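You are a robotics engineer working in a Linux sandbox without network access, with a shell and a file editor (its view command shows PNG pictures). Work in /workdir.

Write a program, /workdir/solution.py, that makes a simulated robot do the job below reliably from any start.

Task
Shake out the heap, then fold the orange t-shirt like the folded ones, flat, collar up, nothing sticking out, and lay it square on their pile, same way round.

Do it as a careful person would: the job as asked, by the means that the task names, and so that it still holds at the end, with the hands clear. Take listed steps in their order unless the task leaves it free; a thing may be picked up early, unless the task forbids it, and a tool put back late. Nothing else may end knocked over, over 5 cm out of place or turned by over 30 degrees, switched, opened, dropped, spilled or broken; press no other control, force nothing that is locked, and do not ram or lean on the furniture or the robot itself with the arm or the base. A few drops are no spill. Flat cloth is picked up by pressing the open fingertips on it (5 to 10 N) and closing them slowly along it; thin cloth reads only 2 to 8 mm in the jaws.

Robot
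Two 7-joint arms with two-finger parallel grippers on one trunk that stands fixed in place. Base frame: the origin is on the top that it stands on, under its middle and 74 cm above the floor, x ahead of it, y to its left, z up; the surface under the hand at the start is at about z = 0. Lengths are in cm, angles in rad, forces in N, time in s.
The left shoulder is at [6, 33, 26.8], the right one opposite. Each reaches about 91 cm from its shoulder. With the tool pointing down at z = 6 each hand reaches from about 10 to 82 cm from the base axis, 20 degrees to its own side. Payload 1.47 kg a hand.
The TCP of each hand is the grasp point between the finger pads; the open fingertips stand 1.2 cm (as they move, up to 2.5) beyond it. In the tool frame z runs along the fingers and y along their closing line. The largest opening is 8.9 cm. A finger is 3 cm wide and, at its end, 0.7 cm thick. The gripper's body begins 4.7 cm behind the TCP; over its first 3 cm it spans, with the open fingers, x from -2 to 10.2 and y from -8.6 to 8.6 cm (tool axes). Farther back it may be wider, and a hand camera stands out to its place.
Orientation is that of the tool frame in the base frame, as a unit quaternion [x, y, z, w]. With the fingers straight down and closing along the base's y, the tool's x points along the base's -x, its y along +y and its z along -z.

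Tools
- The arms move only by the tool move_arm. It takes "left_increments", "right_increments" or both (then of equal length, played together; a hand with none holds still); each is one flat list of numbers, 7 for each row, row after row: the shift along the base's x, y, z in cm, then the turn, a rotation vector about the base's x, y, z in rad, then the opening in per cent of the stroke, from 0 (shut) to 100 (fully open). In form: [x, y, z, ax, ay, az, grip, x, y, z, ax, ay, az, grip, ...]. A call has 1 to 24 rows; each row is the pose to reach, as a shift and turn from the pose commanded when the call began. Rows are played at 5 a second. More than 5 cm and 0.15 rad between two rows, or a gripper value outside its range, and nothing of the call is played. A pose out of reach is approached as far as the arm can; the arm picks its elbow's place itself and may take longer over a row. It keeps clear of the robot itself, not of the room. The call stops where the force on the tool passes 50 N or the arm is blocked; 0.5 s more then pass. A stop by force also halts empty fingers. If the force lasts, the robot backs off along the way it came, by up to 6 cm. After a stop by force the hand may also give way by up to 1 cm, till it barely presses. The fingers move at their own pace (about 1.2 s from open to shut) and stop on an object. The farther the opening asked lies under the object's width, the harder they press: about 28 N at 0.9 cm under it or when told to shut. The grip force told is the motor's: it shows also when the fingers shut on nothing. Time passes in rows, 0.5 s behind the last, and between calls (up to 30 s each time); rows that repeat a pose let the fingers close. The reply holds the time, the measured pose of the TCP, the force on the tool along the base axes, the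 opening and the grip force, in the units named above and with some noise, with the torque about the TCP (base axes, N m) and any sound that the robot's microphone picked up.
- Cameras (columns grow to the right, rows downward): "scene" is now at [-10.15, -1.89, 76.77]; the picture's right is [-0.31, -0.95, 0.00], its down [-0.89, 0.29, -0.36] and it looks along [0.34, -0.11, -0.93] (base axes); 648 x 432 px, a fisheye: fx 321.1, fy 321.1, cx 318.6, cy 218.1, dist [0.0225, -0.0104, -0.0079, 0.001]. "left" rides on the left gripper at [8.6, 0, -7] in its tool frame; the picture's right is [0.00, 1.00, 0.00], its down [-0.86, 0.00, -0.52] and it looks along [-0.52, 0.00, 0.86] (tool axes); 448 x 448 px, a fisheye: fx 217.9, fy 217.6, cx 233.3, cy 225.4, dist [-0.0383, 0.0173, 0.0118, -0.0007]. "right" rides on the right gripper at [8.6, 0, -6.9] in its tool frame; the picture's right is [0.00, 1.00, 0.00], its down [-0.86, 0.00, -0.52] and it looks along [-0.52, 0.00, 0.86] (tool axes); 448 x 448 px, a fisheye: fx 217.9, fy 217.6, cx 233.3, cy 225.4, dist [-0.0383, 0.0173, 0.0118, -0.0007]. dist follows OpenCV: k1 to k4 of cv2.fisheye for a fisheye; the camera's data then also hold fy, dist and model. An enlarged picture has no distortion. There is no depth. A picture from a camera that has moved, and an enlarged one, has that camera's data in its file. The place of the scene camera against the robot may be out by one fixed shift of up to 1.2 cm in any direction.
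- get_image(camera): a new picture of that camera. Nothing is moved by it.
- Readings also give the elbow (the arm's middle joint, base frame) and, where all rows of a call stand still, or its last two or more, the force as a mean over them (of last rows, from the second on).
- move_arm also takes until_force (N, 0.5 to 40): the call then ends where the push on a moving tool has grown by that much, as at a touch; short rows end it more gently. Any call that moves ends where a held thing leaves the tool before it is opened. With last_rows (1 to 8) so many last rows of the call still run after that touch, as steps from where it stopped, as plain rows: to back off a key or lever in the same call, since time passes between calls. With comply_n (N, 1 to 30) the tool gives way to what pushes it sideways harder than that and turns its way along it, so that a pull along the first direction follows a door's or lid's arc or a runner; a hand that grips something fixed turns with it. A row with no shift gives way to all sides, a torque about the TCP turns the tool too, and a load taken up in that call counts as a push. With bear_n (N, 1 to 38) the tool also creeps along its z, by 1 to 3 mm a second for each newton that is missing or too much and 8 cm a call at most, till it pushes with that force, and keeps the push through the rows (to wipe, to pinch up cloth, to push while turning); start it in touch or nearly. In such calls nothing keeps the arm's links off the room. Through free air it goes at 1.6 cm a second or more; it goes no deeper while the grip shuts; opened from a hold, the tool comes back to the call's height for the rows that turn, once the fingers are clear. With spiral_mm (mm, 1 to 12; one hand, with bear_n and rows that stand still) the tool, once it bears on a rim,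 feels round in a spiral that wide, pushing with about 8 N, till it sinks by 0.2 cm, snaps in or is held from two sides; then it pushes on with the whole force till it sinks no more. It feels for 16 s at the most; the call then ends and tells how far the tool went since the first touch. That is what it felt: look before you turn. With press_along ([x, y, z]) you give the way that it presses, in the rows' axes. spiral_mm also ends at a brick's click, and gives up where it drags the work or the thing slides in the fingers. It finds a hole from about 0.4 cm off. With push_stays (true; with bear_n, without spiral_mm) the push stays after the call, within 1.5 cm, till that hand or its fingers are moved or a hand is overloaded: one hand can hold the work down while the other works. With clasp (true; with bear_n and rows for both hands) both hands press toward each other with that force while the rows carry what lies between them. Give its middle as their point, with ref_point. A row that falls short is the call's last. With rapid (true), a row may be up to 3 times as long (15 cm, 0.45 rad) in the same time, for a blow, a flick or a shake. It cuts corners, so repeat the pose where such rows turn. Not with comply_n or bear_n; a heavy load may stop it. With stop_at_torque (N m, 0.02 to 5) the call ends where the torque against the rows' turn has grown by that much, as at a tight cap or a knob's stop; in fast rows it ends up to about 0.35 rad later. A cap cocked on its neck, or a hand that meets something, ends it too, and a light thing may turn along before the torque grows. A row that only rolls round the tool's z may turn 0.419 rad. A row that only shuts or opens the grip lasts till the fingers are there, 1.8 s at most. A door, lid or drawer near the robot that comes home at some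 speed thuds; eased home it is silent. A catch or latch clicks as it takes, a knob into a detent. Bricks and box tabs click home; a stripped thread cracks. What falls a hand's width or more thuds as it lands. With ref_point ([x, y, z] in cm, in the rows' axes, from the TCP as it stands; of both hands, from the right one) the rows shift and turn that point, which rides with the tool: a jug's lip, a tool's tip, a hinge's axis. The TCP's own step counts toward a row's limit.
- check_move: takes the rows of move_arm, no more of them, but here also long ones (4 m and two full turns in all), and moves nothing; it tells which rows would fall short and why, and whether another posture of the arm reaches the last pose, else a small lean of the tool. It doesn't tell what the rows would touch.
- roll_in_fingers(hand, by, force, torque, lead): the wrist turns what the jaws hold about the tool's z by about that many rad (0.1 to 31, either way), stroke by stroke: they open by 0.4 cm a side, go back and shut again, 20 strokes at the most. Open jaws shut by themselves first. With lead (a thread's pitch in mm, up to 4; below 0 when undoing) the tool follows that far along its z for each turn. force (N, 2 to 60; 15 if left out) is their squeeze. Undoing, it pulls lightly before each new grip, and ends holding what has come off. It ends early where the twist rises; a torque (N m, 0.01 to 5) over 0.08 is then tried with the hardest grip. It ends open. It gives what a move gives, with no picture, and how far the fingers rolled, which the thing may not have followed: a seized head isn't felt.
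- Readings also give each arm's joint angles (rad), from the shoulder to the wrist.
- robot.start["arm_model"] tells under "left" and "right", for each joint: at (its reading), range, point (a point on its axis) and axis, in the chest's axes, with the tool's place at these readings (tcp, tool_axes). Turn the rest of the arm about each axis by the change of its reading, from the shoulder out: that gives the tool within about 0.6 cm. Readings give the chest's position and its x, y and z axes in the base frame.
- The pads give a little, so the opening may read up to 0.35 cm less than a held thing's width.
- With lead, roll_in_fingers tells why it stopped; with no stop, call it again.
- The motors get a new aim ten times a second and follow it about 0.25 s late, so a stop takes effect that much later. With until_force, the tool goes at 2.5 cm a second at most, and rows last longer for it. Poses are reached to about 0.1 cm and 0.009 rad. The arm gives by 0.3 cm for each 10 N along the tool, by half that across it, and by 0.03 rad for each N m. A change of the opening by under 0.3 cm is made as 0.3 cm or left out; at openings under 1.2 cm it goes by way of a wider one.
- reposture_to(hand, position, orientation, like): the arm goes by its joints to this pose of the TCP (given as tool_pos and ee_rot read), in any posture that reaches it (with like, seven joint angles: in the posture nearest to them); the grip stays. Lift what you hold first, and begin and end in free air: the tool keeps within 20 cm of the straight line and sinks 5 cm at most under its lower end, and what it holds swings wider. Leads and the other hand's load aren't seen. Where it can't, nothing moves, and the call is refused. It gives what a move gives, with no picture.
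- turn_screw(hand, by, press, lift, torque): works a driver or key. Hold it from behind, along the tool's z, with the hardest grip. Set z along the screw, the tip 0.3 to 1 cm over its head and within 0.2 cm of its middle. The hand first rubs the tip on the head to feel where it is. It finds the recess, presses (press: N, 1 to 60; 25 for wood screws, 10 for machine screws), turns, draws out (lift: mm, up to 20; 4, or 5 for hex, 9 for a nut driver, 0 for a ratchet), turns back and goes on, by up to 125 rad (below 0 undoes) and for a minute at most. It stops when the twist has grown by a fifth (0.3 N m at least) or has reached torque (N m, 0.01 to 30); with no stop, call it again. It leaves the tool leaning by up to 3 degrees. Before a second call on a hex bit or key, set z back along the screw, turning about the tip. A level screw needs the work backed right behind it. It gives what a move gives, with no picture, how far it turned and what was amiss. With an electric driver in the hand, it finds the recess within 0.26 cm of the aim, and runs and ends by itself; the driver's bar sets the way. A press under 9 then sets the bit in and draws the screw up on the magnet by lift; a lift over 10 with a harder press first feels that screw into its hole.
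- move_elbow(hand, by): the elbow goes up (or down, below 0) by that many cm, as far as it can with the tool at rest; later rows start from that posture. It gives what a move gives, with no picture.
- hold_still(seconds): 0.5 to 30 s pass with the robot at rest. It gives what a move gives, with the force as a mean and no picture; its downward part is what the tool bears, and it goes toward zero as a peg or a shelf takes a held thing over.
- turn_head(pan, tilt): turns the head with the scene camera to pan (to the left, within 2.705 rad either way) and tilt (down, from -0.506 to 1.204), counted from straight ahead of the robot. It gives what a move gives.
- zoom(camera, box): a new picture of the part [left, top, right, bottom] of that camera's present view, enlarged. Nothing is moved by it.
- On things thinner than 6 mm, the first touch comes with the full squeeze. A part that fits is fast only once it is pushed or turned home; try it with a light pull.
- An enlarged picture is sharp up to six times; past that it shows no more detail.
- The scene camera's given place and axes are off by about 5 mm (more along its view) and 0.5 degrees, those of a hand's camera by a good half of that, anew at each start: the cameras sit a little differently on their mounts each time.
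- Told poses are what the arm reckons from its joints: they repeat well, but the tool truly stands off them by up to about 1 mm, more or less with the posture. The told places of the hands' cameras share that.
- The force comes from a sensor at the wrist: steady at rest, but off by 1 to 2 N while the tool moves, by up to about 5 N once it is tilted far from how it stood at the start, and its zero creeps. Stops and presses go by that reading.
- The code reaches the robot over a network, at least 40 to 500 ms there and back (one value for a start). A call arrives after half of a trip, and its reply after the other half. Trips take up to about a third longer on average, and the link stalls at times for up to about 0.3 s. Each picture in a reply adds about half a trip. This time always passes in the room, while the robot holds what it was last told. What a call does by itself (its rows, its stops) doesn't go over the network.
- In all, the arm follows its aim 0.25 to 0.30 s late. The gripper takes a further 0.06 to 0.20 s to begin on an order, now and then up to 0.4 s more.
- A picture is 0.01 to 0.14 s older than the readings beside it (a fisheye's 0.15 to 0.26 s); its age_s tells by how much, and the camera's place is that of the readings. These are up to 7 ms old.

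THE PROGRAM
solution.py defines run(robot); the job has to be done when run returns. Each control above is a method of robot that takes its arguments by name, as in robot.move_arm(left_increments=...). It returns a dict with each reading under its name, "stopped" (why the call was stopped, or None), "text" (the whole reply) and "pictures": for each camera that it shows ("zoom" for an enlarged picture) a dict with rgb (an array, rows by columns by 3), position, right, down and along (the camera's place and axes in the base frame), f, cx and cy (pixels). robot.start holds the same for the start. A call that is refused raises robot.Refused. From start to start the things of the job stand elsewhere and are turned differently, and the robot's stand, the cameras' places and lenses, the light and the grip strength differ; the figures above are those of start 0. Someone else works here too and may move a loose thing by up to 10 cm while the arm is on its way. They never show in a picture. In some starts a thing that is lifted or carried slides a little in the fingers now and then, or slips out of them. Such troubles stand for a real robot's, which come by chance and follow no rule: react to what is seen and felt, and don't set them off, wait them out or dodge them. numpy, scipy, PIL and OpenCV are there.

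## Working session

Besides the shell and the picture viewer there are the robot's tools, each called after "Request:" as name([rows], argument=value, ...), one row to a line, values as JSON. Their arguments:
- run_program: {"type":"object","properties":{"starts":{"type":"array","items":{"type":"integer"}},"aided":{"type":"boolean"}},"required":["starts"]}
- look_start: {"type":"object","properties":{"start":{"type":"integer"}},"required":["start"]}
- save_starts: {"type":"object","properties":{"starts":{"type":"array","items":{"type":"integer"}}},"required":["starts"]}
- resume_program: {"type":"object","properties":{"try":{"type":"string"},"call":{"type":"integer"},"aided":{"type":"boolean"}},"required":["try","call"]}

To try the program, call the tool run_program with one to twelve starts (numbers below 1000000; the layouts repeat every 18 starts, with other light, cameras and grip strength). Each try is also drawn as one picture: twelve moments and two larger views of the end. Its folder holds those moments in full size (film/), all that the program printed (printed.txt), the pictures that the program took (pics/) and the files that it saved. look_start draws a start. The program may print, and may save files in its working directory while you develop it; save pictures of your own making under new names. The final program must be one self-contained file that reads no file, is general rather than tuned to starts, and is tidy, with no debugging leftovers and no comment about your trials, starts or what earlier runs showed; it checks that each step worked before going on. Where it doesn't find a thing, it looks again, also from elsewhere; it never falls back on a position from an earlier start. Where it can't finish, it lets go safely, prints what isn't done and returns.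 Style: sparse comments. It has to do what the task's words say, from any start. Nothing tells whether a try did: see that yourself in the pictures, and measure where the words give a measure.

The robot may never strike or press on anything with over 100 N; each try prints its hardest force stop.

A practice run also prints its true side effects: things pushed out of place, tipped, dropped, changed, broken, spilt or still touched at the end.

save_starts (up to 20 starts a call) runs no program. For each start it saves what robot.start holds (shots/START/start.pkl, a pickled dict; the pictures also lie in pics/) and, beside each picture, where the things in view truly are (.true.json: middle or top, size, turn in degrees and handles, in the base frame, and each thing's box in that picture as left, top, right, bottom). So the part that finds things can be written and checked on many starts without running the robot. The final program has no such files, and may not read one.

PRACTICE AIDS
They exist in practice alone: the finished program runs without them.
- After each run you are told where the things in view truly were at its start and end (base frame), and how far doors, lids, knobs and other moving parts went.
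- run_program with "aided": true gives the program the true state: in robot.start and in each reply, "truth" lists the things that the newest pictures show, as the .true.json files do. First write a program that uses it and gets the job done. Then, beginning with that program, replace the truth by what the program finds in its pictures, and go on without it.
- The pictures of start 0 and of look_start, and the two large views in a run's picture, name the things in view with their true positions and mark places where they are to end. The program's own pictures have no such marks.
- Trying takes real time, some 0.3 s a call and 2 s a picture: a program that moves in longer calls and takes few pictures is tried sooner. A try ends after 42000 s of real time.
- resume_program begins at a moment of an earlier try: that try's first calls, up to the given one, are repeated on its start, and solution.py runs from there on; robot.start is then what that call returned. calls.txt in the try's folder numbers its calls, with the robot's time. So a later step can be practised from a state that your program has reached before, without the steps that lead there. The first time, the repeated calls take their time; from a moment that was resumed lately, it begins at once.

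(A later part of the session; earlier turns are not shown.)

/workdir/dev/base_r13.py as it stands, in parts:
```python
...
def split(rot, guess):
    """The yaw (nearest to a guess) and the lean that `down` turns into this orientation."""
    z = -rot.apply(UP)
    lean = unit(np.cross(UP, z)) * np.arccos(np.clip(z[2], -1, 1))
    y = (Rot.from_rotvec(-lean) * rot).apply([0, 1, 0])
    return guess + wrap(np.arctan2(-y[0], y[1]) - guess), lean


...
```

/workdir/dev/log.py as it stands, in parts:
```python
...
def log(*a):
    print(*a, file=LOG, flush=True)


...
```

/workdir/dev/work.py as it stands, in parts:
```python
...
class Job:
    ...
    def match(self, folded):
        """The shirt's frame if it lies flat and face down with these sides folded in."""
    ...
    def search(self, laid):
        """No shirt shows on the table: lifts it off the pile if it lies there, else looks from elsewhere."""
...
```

View /workdir/pics/m.png

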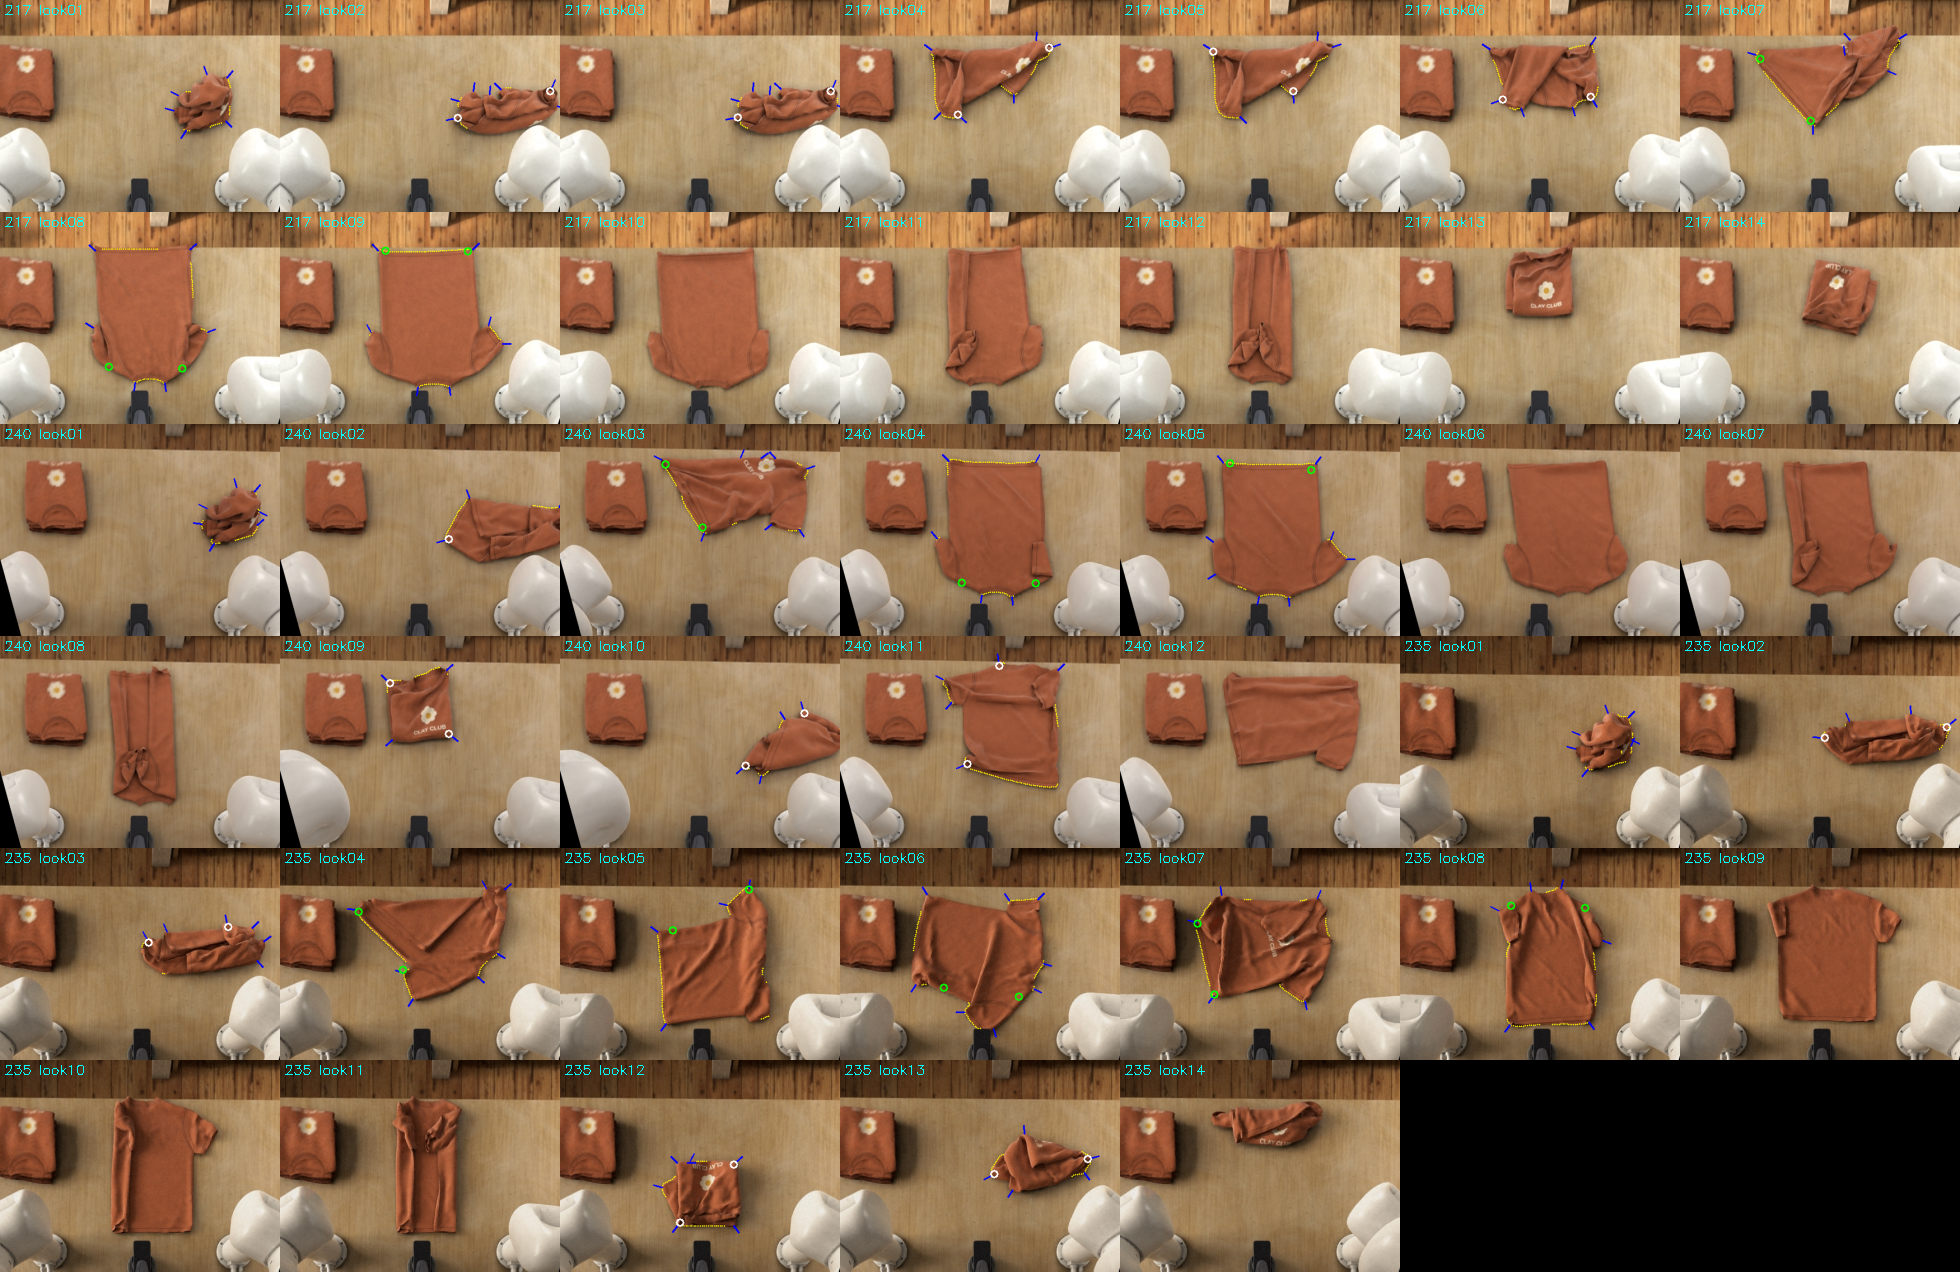

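```bash
cd /workdir; cat > /tmp/z.py <<'E'
import sys,cv2,numpy as np
sys.path.insert(0,'/workdir/dev')
items=[a.split('.') for a in sys.argv[2].split(',')]
rnd=int(sys.argv[1]); cols=int(sys.argv[3]); out=[]
for s,n in items:
    import glob
    f=glob.glob(f'/workdir/runs/{rnd:03d}_*start{s}/look{int(n):02d}.png')[0]
    im=cv2.imread(f)[20:350,170:470]
    im=cv2.resize(im,None,fx=1.3,fy=1.3,interpolation=cv2.INTER_CUBIC); cv2.putText(im,f'{s}.{n}',(4,14),0,0.5,(255,255,0),1); out.append(im)
out+=[out[0]*0]*(-len(out)%cols)
cv2.imwrite('/workdir/pics/m.png',np.vstack([np.hstack(out[i:i+cols]) for i in range(0,len(out),cols)]))
E
cp /tmp/z.py dev/z.py; python3 dev/z.py 15 217.10,217.11,217.12,217.13,217.14,240.6,240.7,240.8,240.9,235.9,235.10,235.11,235.12,238.8,238.9 5; for s in 217 240 235 238; do echo $s; grep -E "turn_over|fold_half|move:move_arm|pinch:move_arm|^look|^match|^packet|let_go" runs/015_start$s/log.txt | grep -B7 -m1 "^packet" | cut -c1-330; done
```

```text
217
match (1, -1) [62.5 -0.8] 3.14 hem 0 off 0.02 over 0.0 sleeve 25.1 bare 0.034 ease 1
#141 pinch:move_arm t=274.0 (+2.7, real 11/7610) | l [15.0, 7.3, 14.5] F[0, 0, 0] o6.76 g0 j3=1.1 | r [15.0, -8.8, 14.4] F[0, 0, 0] o6.84 g0 j3=1.1  
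#144 pinch:move_arm t=278.3 (+4.3, real 32/7647) | l [14.3, 6.8, 2.4] F[0, 0, 2] o6.8 g0 j3=1.2 | r [14.5, -8.5, 2.4] F[0, 0, 1] o6.84 g0 j3=0.9  
#145 pinch:move_arm t=284.6 (+6.3, real 315/7962) | l [14.4, 6.7, 2.8] F[1, 1, 7] o0.3 g13 j3=1.2 | r [14.6, -8.4, 2.9] F[1, 1, 6] o0.57 g21 j3=0.9  
#146 move:move_arm t=289.2 (+4.6, real 219/8181) | l [54.6, 6.7, 4.5] F[0, 0, 0] o0.3 g12 j3=0.5 | r [54.7, -8.6, 4.6] F[-1, 0, 2] o0.53 g21 j3=0.3  
#147 let_go:move_arm t=291.8 (+2.6, real 123/8304) | l [58.4, 6.8, 8.1] F[0, 0, 0] o8.78 g0 j3=0.6 | r [58.5, -8.6, 8.2] F[0, 0, 0] o8.66 g0 j3=0.3  
look 13 528 {'top_z': 5.2, 'own_corners': [[57.1, 2.5, 1.1], [57.6, -6.2, 2.2], [48.2, -4.1, 1.4], [39.6, 11.0, 0.7]], 'lies_open': 0.27, 'neck': [55.0, -2.6, 2.9]}
packet [48.2  0.4] -3.12 [23.6 22.7] bulge 1.2 dent 0.9 spot [-2.5  2.4] D 13.7
240
match (1, -1) [63.2  0.2] 3.2 hem 1.5 off 0.03 over 0.0 sleeve 25.1 bare 0.031 ease 1
#99 pinch:move_arm t=214.4 (+2.9, real 11/6298) | l [15.3, 5.8, 14.5] F[0, 0, 0] o6.83 g0 j3=1.1 | r [16.2, -10.4, 14.5] F[0, 0, 1] o6.83 g0 j3=1.0  
#102 pinch:move_arm t=218.0 (+3.6, real 26/6331) | l [15.3, 5.3, 2.4] F[0, 0, 2] o6.83 g1 j3=1.6 | r [16.8, -10.5, 2.4] F[0, 0, 2] o6.88 g0 j3=0.8  
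#103 pinch:move_arm t=221.9 (+3.9, real 221/6552) | l [15.4, 5.2, 2.8] F[1, 0, 8] o0.28 g28 j3=1.5 | r [16.8, -10.4, 2.9] F[1, 1, 5] o0.55 g21 j3=0.8  
#104 move:move_arm t=226.4 (+4.5, real 261/6813) | l [54.0, 7.3, 4.6] F[0, 0, 1] o0.23 g28 j3=1.8 | r [55.4, -8.4, 4.7] F[0, 1, 2] o0.55 g21 j3=0.4  
#105 let_go:move_arm t=229.2 (+2.8, real 130/6943) | l [61.5, 7.8, 7.1] F[0, 0, 0] o8.67 g0 j3=1.8 | r [63.0, -8.0, 7.3] F[0, 0, 0] o8.67 g0 j3=0.3  
look 9 516 {'top_z': 4.8, 'own_corners': [[57.7, 7.7, 1.1], [59.3, -2.3, 1.9], [47.4, -8.7, 0.9], [49.2, 7.8, 1.9]], 'lies_open': 0.27, 'neck': [59.4, -2.0, 2.2]}
packet [48.   0.1] -3.05 [22.  23.3] bulge 2.4 dent 0.9 spot [-2.8  2.5] D 14.2
235
match (-1, 1) [12.2 -2. ] -0.01 hem 0 off 0.0 over 0.0 sleeve 25.1 bare 0.005 ease 1
#137 pinch:move_arm t=308.3 (+4.2, real 15/8412) | l [59.3, 5.5, 14.5] F[0, 1, 0] o6.8 g0 j3=0.8 | r [59.2, -10.5, 14.4] F[0, 0, 0] o6.84 g0 j3=0.3  
#140 pinch:move_arm t=312.2 (+3.9, real 58/8477) | l [58.4, 5.8, 2.5] F[0, 1, 4] o6.84 g0 j3=0.7 | r [58.2, -9.5, 2.4] F[1, 0, 2] o6.84 g0 j3=0.3  
#141 pinch:move_arm t=318.6 (+6.4, real 313/8790) | l [58.4, 5.6, 3.1] F[-2, 1, 7] o0.43 g28 j3=0.7 | r [58.2, -9.4, 2.8] F[-1, 0, 7] o0.32 g9 j3=0.3  
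#142 move:move_arm t=323.3 (+4.7, real 237/9027) | l [19.2, 6.1, 4.7] F[0, 0, 1] o0.43 g28 j3=1.2 | r [18.9, -9.2, 4.4] F[0, 0, 1] o0.32 g9 j3=0.7  
#143 let_go:move_arm t=326.5 (+3.2, real 121/9147) | l [11.1, 6.2, 7.3] F[-1, 0, 0] o8.68 g0 j3=1.1 | r [10.9, -9.1, 7.0] F[0, 0, 0] o8.75 g0 j3=0.8  
look 12 561 {'top_z': 4.8, 'own_corners': [[15.6, -5.0, 1.1], [15.7, 4.2, 1.5], [28.8, 14.4, 0.4], [26.1, -7.8, 1.7]], 'lies_open': 0.3, 'neck': [18.4, -1.2, 1.8]}
packet [26.2 -1.6] 0.02 [25.  23.2] bulge 2.6 dent 1.5 spot [1.  4.1] D 15.7
238
match (-1, 1) [ 9.6 -2. ] 0.02 hem 0 off 0.0 over 0.0 sleeve 25.1 bare 0.016 ease 1
#98 pinch:move_arm t=204.8 (+2.9, real 10/6009) | l [54.5, 6.9, 14.6] F[0, 0, -1] o6.8 g0 j3=0.3 | r [54.9, -8.9, 14.4] F[-1, 0, 1] o6.85 g0 j3=0.2  
#101 pinch:move_arm t=208.1 (+3.3, real 29/6046) | l [53.6, 6.8, 2.4] F[0, 0, 1] o6.85 g0 j3=0.2 | r [54.6, -8.6, 2.4] F[0, 0, 2] o6.85 g1 j3=0.2  
#102 pinch:move_arm t=211.8 (+3.7, real 201/6248) | l [53.7, 6.8, 3.0] F[-2, 0, 7] o0.48 g27 j3=0.2 | r [54.6, -8.5, 2.9] F[-1, 0, 6] o0.36 g27 j3=0.2  
#103 move:move_arm t=216.3 (+4.5, real 239/6486) | l [18.3, 6.1, 4.6] F[1, -1, 0] o0.48 g27 j3=0.6 | r [19.3, -9.4, 4.6] F[-1, 0, 1] o0.36 g27 j3=0.6  
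#104 let_go:move_arm t=219.3 (+3.0, real 146/6632) | l [8.3, 5.9, 7.1] F[0, 0, -1] o8.72 g0 j3=0.8 | r [9.2, -9.7, 7.2] F[-1, 0, 0] o8.68 g0 j3=0.7  
look 9 541 {'top_z': 4.2, 'own_corners': [[14.6, -12.1, 3.4], [13.8, 6.7, 3.0], [27.0, 2.6, 0.9], [23.8, -2.9, 1.4]], 'lies_open': 0.29, 'neck': [15.9, -0.7, 2.6]}
packet [23.5 -1.8] 0.02 [21.2 25.8] bulge 0.9 dent 0.6 spot [-1.2  8.2] D 21.1
```

View /workdir/pics/m.png

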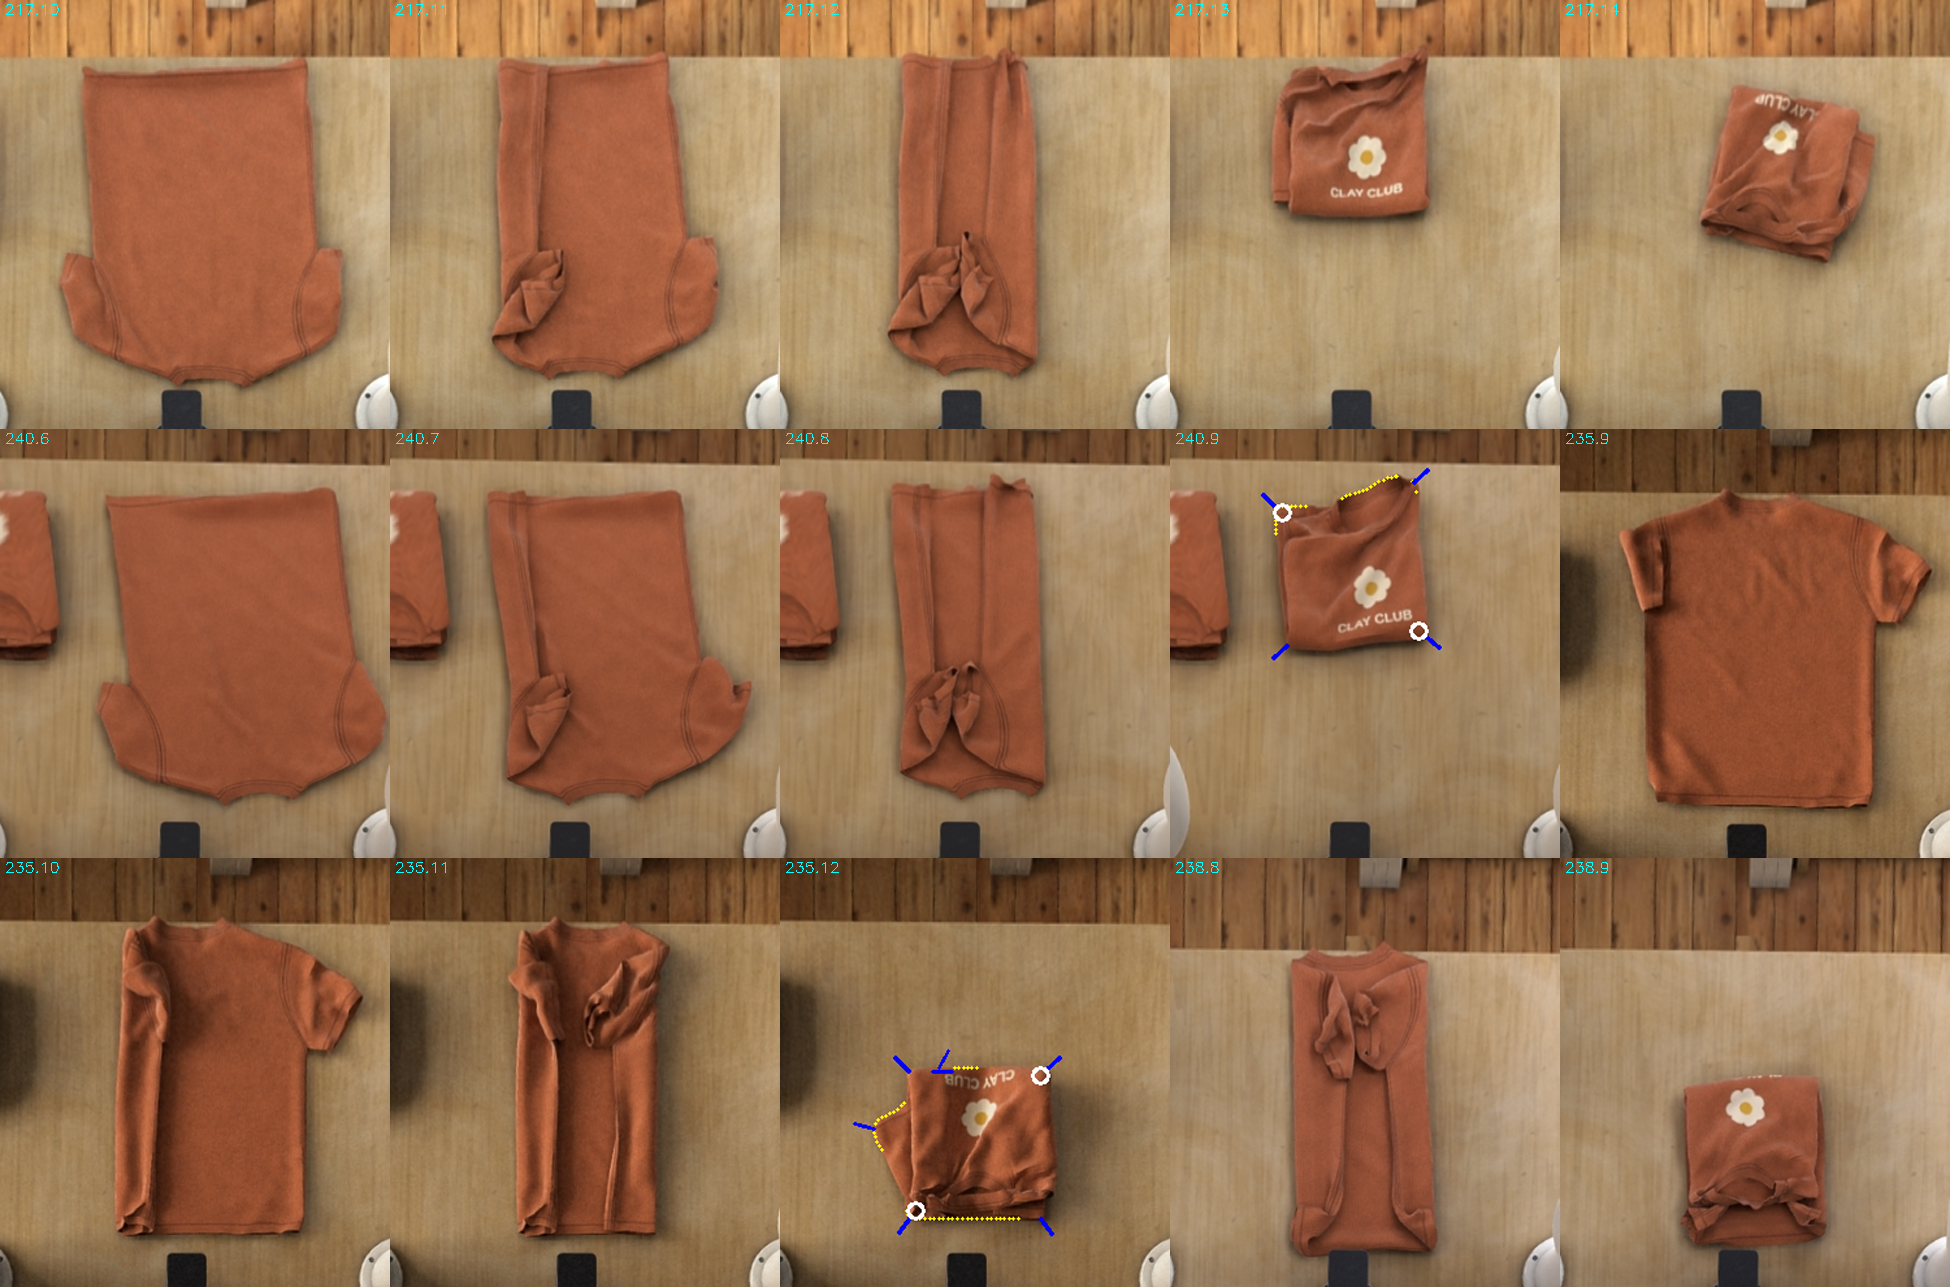

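```bash
cd /workdir; cat dev/replay.py; cat > dev/t11.py <<'E'
import re,sys,glob,ast,numpy as np
for rnd in sys.argv[1].split(','):
  for d in sorted(glob.glob(f'/workdir/runs/{int(rnd):03d}_*start*')):
    s=d.split('start')[-1]; L=open(d+'/log.txt').read().split('\n'); out=[]; t=None; last=None; shook=False
    for l in L:
        if l.startswith('look'):
            try: t=ast.literal_eval(l[l.index('{'):]); n=l.split()[1]
            except Exception: t=None
        if l.startswith('hanging'): shook=True; out.append('|') if out and out[-1]!='|' else 0
        m=re.match(r'match \((.*?)\) \[(.*?)\] (\S+) hem (\S+) off (\S+).*sleeve (\S+) bare (\S+)',l)
        if m and t and 'neck' in t:
            o=np.array(m[2].split(),float); a=float(m[3]); v=np.array([np.cos(a),np.sin(a)]); u=np.array([v[1],-v[0]]); p=np.array(t['neck'][:2])-o
            last=f"{n}:({m[1]}){'F' if v[0]>0 else 'N'} a={p@u:.1f} b={p@v:.1f} sl{m[6]}"
        if 'pinch:move_arm' in l and last and re.search(r'o0\.\d+ g',l):
            os_=re.findall(r' o([\d.]+) g',l); pend=last+' '+'/'.join(os_); last=None
            if '()' not in pend: out.append(pend)
            else: out.append('?'+pend)
        if l.startswith('hanging') and len(out)>1 and out[-2].startswith('?'): del out[-2]; (out.pop() if len(out)>1 and out[-2]=='|' else 0)
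        if l.startswith('packet'): out.append('P'+re.sub(r'.*\] \S+ (\[.*?\]).*spot (\[.*?\]).*',r'\1\2',l)); last=None
        if l.startswith('DONE'): out.append('DONE')
    print(rnd,s,' ; '.join(out))
E
python3 dev/t11.py 14,15
```

```text
"""Rebuilds a Job at each look of a recorded try."""
import sys,json,glob,cv2,re,ast,os,numpy as np
os.makedirs('/tmp/rep_start0',exist_ok=True); os.chdir('/tmp/rep_start0')
sys.path.insert(0,'/workdir'); import solution as S
S.dev_look=lambda *a:None
LINES=[]
S.log=lambda *a:LINES.append(' '.join(map(str,a)))
def load(f):
    p=json.load(open(f[:-4]+'.json')); p['rgb']=cv2.imread(f)[...,::-1].copy(); return p
def looks(rnd,s):
    d=glob.glob(f'/workdir/runs/{rnd:03d}_*start{s}')[0]
    files=[f for f in sorted(glob.glob(d+'/pics/*.png')) if '/000_' not in f]; k=0; seq=[]
    for l in open(d+'/log.txt'):
        if l[0]=='#' and re.search(r':(get_image|zoom) ',l): seq.append(('pic',files[k])); k+=1
        elif l[0]=='#': seq.append(('move',None))
        elif l.startswith('look '): seq.append(('look',l))
    pics=[f for t,f in seq if t=='pic']
    import pickle
    st=pickle.load(open(f'/workdir/shots/{s%18}/start.pkl','rb'))
    q=[]; hp=pics[2:4]
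    class R:
        start=st
        def zoom(self,**k): return {'pictures':{'zoom':load(q.pop(0))}}
        def get_image(self,camera): return {'pictures':{camera:load(hp.pop(0))}}
    J=S.Job(R()); J.scene=load(pics[0]); J.set_table(); q.append(pics[1])
    J.from_above=lambda pts:[J.hand_picture('left') for p in pts]
    assert J.find_pile(),'no pile'; n=0
    J.find_pile=lambda:LINES.append('PILE MOVED') and False
    J.hp,J.seq=hp,seq
    for i,(t,l) in enumerate(seq):
        if t=='look':
            n+=1; q[:]=[seq[i-1][1]]; J.look(); q[:]=[seq[i+1][1] if i+1<len(seq) and seq[i+1][0]=='pic' and 'zoom' in seq[i+1][1] else seq[i-1][1]]*3
            J.pic={**load(seq[i-1][1])}; J.pic['position']=np.array(J.pic['position'])+S.vec(J.shift,0); J.i=i
            m=re.search(r'\{.*\}',l)
            yield n,J,ast.literal_eval(m[0]) if m else None
14 200 ?1:()N a=0.3 b=49.6 sl25.2 0.34/0.3 ; 2:(1,)N a=0.4 b=49.3 sl25.2 0.34/0.46 ; 3:(1, -1)N a=0.5 b=49.5 sl25.1 0.42/0.46 ; P[21.6 24.3][0.4 3.4] ; P[21.5 24.6][0.1 5.5] ; P[20.6 22.8][0.7 4.5] ; DONE
14 201 ?1:()N a=-0.2 b=48.9 sl25.2 0.4/0.36 ; 2:(1,)N a=-0.3 b=49.5 sl24.9 0.36/0.44 ; 3:(1, -1)N a=-0.4 b=49.3 sl25.1 0.16/0.44 ; 4:(1,)N a=-5.2 b=30.6 sl14.0 4.44/0.56 ; | ; ?6:()N a=-17.2 b=23.5 sl14.0 0.44/0.64 ; |
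14 203 ?1:()N a=-0.3 b=49.1 sl25.2 0.31/0.37 ; 2:(1,)N a=0.7 b=48.8 sl25.1 0.31/0.27 ; 3:(1, -1)N a=-0.1 b=49.1 sl25.1 0.44/0.37 ; P[20.5 24.2][-0.3  3.3] ; P[20.2 24.1][-0.   5.5] ; P[19.6 22.6][-0.4  4.3] ; DONE
14 205 ?1:()N a=0.3 b=50.2 sl25.2 0.35/0.35 ; 2:(1,)N a=0.6 b=49.8 sl25.1 0.31/0.27 ; 3:(1, -1)N a=0.5 b=50.1 sl25.1 0.39/0.43 ; P[21.2 24.6][0.1 3.4] ; P[20.7 24.5][0.1 5.1] ; P[20.9 22.9][-0.   3.7] ; DONE
14 206 ?1:()N a=-0.9 b=49.3 sl25.2 0.24/0.41 ; 2:(1,)N a=-1.2 b=49.6 sl25.2 0.31/0.41 ; 3:(1, -1)N a=-1.4 b=49.8 sl25.1 0.0/0.36 ; 4:(1, -1)N a=-1.7 b=50.4 sl25.1 0.29/0.48 ; P[20.9 24.3][-0.1  1.8] ; P[20.6 25.7][-0.3  4. ] ; P[23.3 21.7][2.2 1.8] ; |
14 207 ?1:()N a=-0.0 b=49.4 sl25.2 0.29/0.35 ; 2:(1,)N a=0.2 b=49.1 sl25.2 0.33/0.33 ; 3:(1, -1)N a=-0.1 b=49.3 sl25.1 0.0/0.4 ; 4:(1, -1)N a=-0.1 b=49.3 sl25.1 0.2/0.68 ; P[20.7 23.7][-0.5  3.7] ; P[20.4 24.5][-0.6  5.9] ; P[20.  22.4][-0.1  4.4] ; DONE
14 209 ?1:()N a=0.6 b=48.2 sl25.2 0.31/0.25 ; 2:(1,)N a=0.9 b=47.9 sl25.1 0.37/0.4 ; 3:(1, -1)N a=1.0 b=48.2 sl25.1 0.65/0.68 ; P[21.4 24. ][0.5 2.9] ; P[21.  24.8][-0.1  4.5] ; P[20.9 23.3][-0.   3.2] ; DONE
14 210 ?1:()N a=0.2 b=48.6 sl25.0 0.32/0.32 ; 2:(1,)N a=-0.2 b=48.6 sl25.1 0.32/0.36 ; 3:(1, -1)N a=-0.0 b=48.8 sl25.1 0.29/0.4 ; P[21.8 24.5][0.1 2.7] ; P[21.3 25.9][-0.   4.4] ; P[21.7 23.3][-0.4  2.4] ; DONE
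14 211 ?1:()N a=0.6 b=48.7 sl25.2 0.35/0.35 ; 2:(1,)N a=0.9 b=48.4 sl25.1 0.35/0.35 ; 3:(1, -1)N a=0.9 b=48.5 sl25.1 0.32/0.67 ; P[21.  24.7][-0.1  3.4] ; P[20.6 25.5][-0.1  4.5] ; P[21.2 22.6][-0.3  2.8] ; DONE
14 212 ?1:()N a=0.3 b=48.5 sl25.2 0.33/0.24 ; 2:(1,)N a=0.1 b=48.2 sl25.2 0.33/0.39 ; 3:(1, -1)N a=-0.2 b=48.4 sl25.1 0.24/0.48 ; P[21.5 24.8][-0.6  2.9] ; P[20.8 24.9][-0.4  5.2] ; P[20.8 22.7][-0.1  3.4] ; DONE
14 213 ?1:()N a=0.6 b=48.6 sl25.2 0.36/0.36 ; 2:(1,)N a=0.7 b=48.5 sl25.1 0.36/0.28 ; 3:(1, -1)N a=0.5 b=48.6 sl25.1 0.24/0.48 ; P[21.9 24. ][1.1 1.7] ; P[21.4 25.8][0.8 4.4] ; P[21.8 23. ][0.4 2.3] ; DONE
14 214 ?1:()N a=0.3 b=48.7 sl25.2 0.36/0.2 ; 2:(-1,)N a=0.6 b=48.6 sl25.2 0.36/0.32 ; 3:(-1, 1)N a=0.5 b=48.8 sl25.1 0.36/0.6 ; P[20.9 24.1][0.6 3.4] ; P[20.6 24.1][0.  4.9] ; P[24.6 21.9][-0.4  2.5] ; |
15 198 ?1:()N a=-0.4 b=48.4 sl25.0 0.35/0.35 ; 2:(1,)N a=-0.0 b=48.9 sl24.8 0.35/0.32 ; 3:(1, -1)N a=-0.4 b=48.9 sl25.1 0.49/0.67 ; P[21.3 24.2][-0.6  3.1] ; P[21.3 24.3][-0.4  4.3] ; P[21. 22.][-0.4  3. ] ; DONE ; |
15 215 ?1:()N a=1.2 b=48.4 sl25.2 0.33/0.35 ; 2:(1,)N a=1.6 b=48.1 sl25.2 0.35/0.35 ; 3:(1, -1)N a=1.4 b=48.5 sl25.1 0.6/0.65 ; P[21.1 24.4][-0.1  2.3] ; P[20.9 26.3][0.2 4.8] ; P[20.1 23.2][-0.1  3.1] ; DONE ; |
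15 217 | ; ?10:()N a=-0.7 b=49.5 sl20.8 0.3/0.3 ; 11:(1,)N a=-2.2 b=49.2 sl23.1 0.34/0.34 ; 12:(1, -1)N a=-1.8 b=49.3 sl25.1 0.3/0.57 ; P[23.6 22.7][-2.5  2.4] ; P[23.1 23.8][-2.5  4.9] ; P[22.4 23. ][-1.9  3.4] ; DONE
15 218 ?1:()N a=0.6 b=48.8 sl25.2 0.44/0.36 ; 2:(1,)N a=0.9 b=48.7 sl25.1 0.28/0.4 ; 3:(1, -1)N a=0.7 b=49.0 sl25.1 0.68/0.6 ; P[20.7 24.3][0.  3.1] ; P[20.3 24.8][-0.2  5.2] ; P[20.3 22.5][0.  3.4] ; DONE ; | ; ?11:()F a=-1.8 b=48.3 sl21.2 0.32/0.36 ; 12:(-1,)F a=-1.1 b=48.3 sl24.1 0.28/0.24 ; 13:(-1, 1)F a=-1.3 b=49.3 sl25.1 0.68/0.48
15 219 ?1:()N a=0.9 b=48.1 sl25.2 0.4/0.35 ; 2:(1,)N a=1.3 b=48.0 sl25.2 0.35/0.29 ; 3:(1, -1)N a=0.9 b=48.3 sl25.1 0.64/0.68 ; P[21.3 25.3][0.1 3.6] ; P[21.1 24.5][-0.2  5.2] ; P[20.6 23.5][-0.3  3.8] ; DONE ; | ; ?10:()F a=-0.3 b=49.4 sl20.4 0.33/0.4 ; 11:(-1,)F a=-0.5 b=49.4 sl22.2 0.33/0.33 ; 12:(-1, 1)F a=-0.6 b=49.1 sl25.1 0.48/0.35 ; P[21.7 23.8][-0.5  5.6]
15 220 | ; ?3:()N a=-13.7 b=13.8 sl14.0 0.4/0.43 ; | ; ?10:()F a=-0.9 b=46.4 sl21.0 0.43/0.5 ; 11:(-1,)F a=-1.1 b=46.8 sl21.8 0.47/0.29 ; 12:(-1, 1)F a=-0.8 b=46.8 sl25.1 0.65/0.61 ; P[21.1 24.2][-0.4  5. ] ; P[21.1 24.1][-0.4  5. ] ; P[20.9 24.7][-0.5  5.2]
15 222 | ; ?9:()F a=-0.5 b=48.5 sl22.9 0.32/0.36 ; 12:(-1,)F a=0.1 b=48.3 sl24.4 0.48/0.36 ; |
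15 226 | ; ?8:()F a=-0.9 b=48.1 sl20.8 0.32/0.44 ; 11:(-1,)F a=-0.1 b=47.9 sl22.2 0.48/0.36 ; |
15 235 | ; ?2:()N a=0.2 b=45.3 sl14.0 0.4/0.0 ; | ; ?9:()F a=-0.9 b=47.7 sl18.8 0.29/0.43 ; 10:(-1,)F a=-0.9 b=47.7 sl24.6 0.25/0.32 ; 11:(-1, 1)F a=-0.6 b=47.5 sl25.1 0.43/0.32 ; P[25.  23.2][1.  4.1] ; 12:(-1,)F a=0.5 b=3.8 sl14.0 4.39/0.76 ; |
15 238 | ; ?6:()F a=-1.4 b=45.2 sl20.6 0.32/0.52 ; 7:(-1,)F a=-1.6 b=45.3 sl22.1 0.36/0.32 ; 8:(-1, 1)F a=-1.6 b=45.0 sl25.1 0.48/0.36 ; P[21.2 25.8][-1.2  8.2] ; P[20.8 26.6][-1.   9.2]
15 240 | ; ?6:()N a=-2.5 b=48.8 sl20.8 0.48/0.23 ; 7:(1,)N a=-3.5 b=48.4 sl24.0 0.32/0.6 ; 8:(1, -1)N a=-2.7 b=48.3 sl25.1 0.28/0.55 ; P[22.  23.3][-2.8  2.5] ; 9:(1,)N a=-3.7 b=19.0 sl14.0 4.49/0.71 ; |
15 244 | ; ?6:()F a=-1.2 b=47.1 sl21.6 0.3/0.3 ; 7:(-1,)F a=-1.5 b=47.3 sl22.0 0.46/0.3 ; 8:(-1, 1)F a=-0.9 b=46.9 sl25.1 0.68/0.3 ; P[21.  24.6][0.4 4.6] ; P[20.7 25.2][-0.1  5.6] ; P[19.6 22.4][0.  3.5] ; DONE
```

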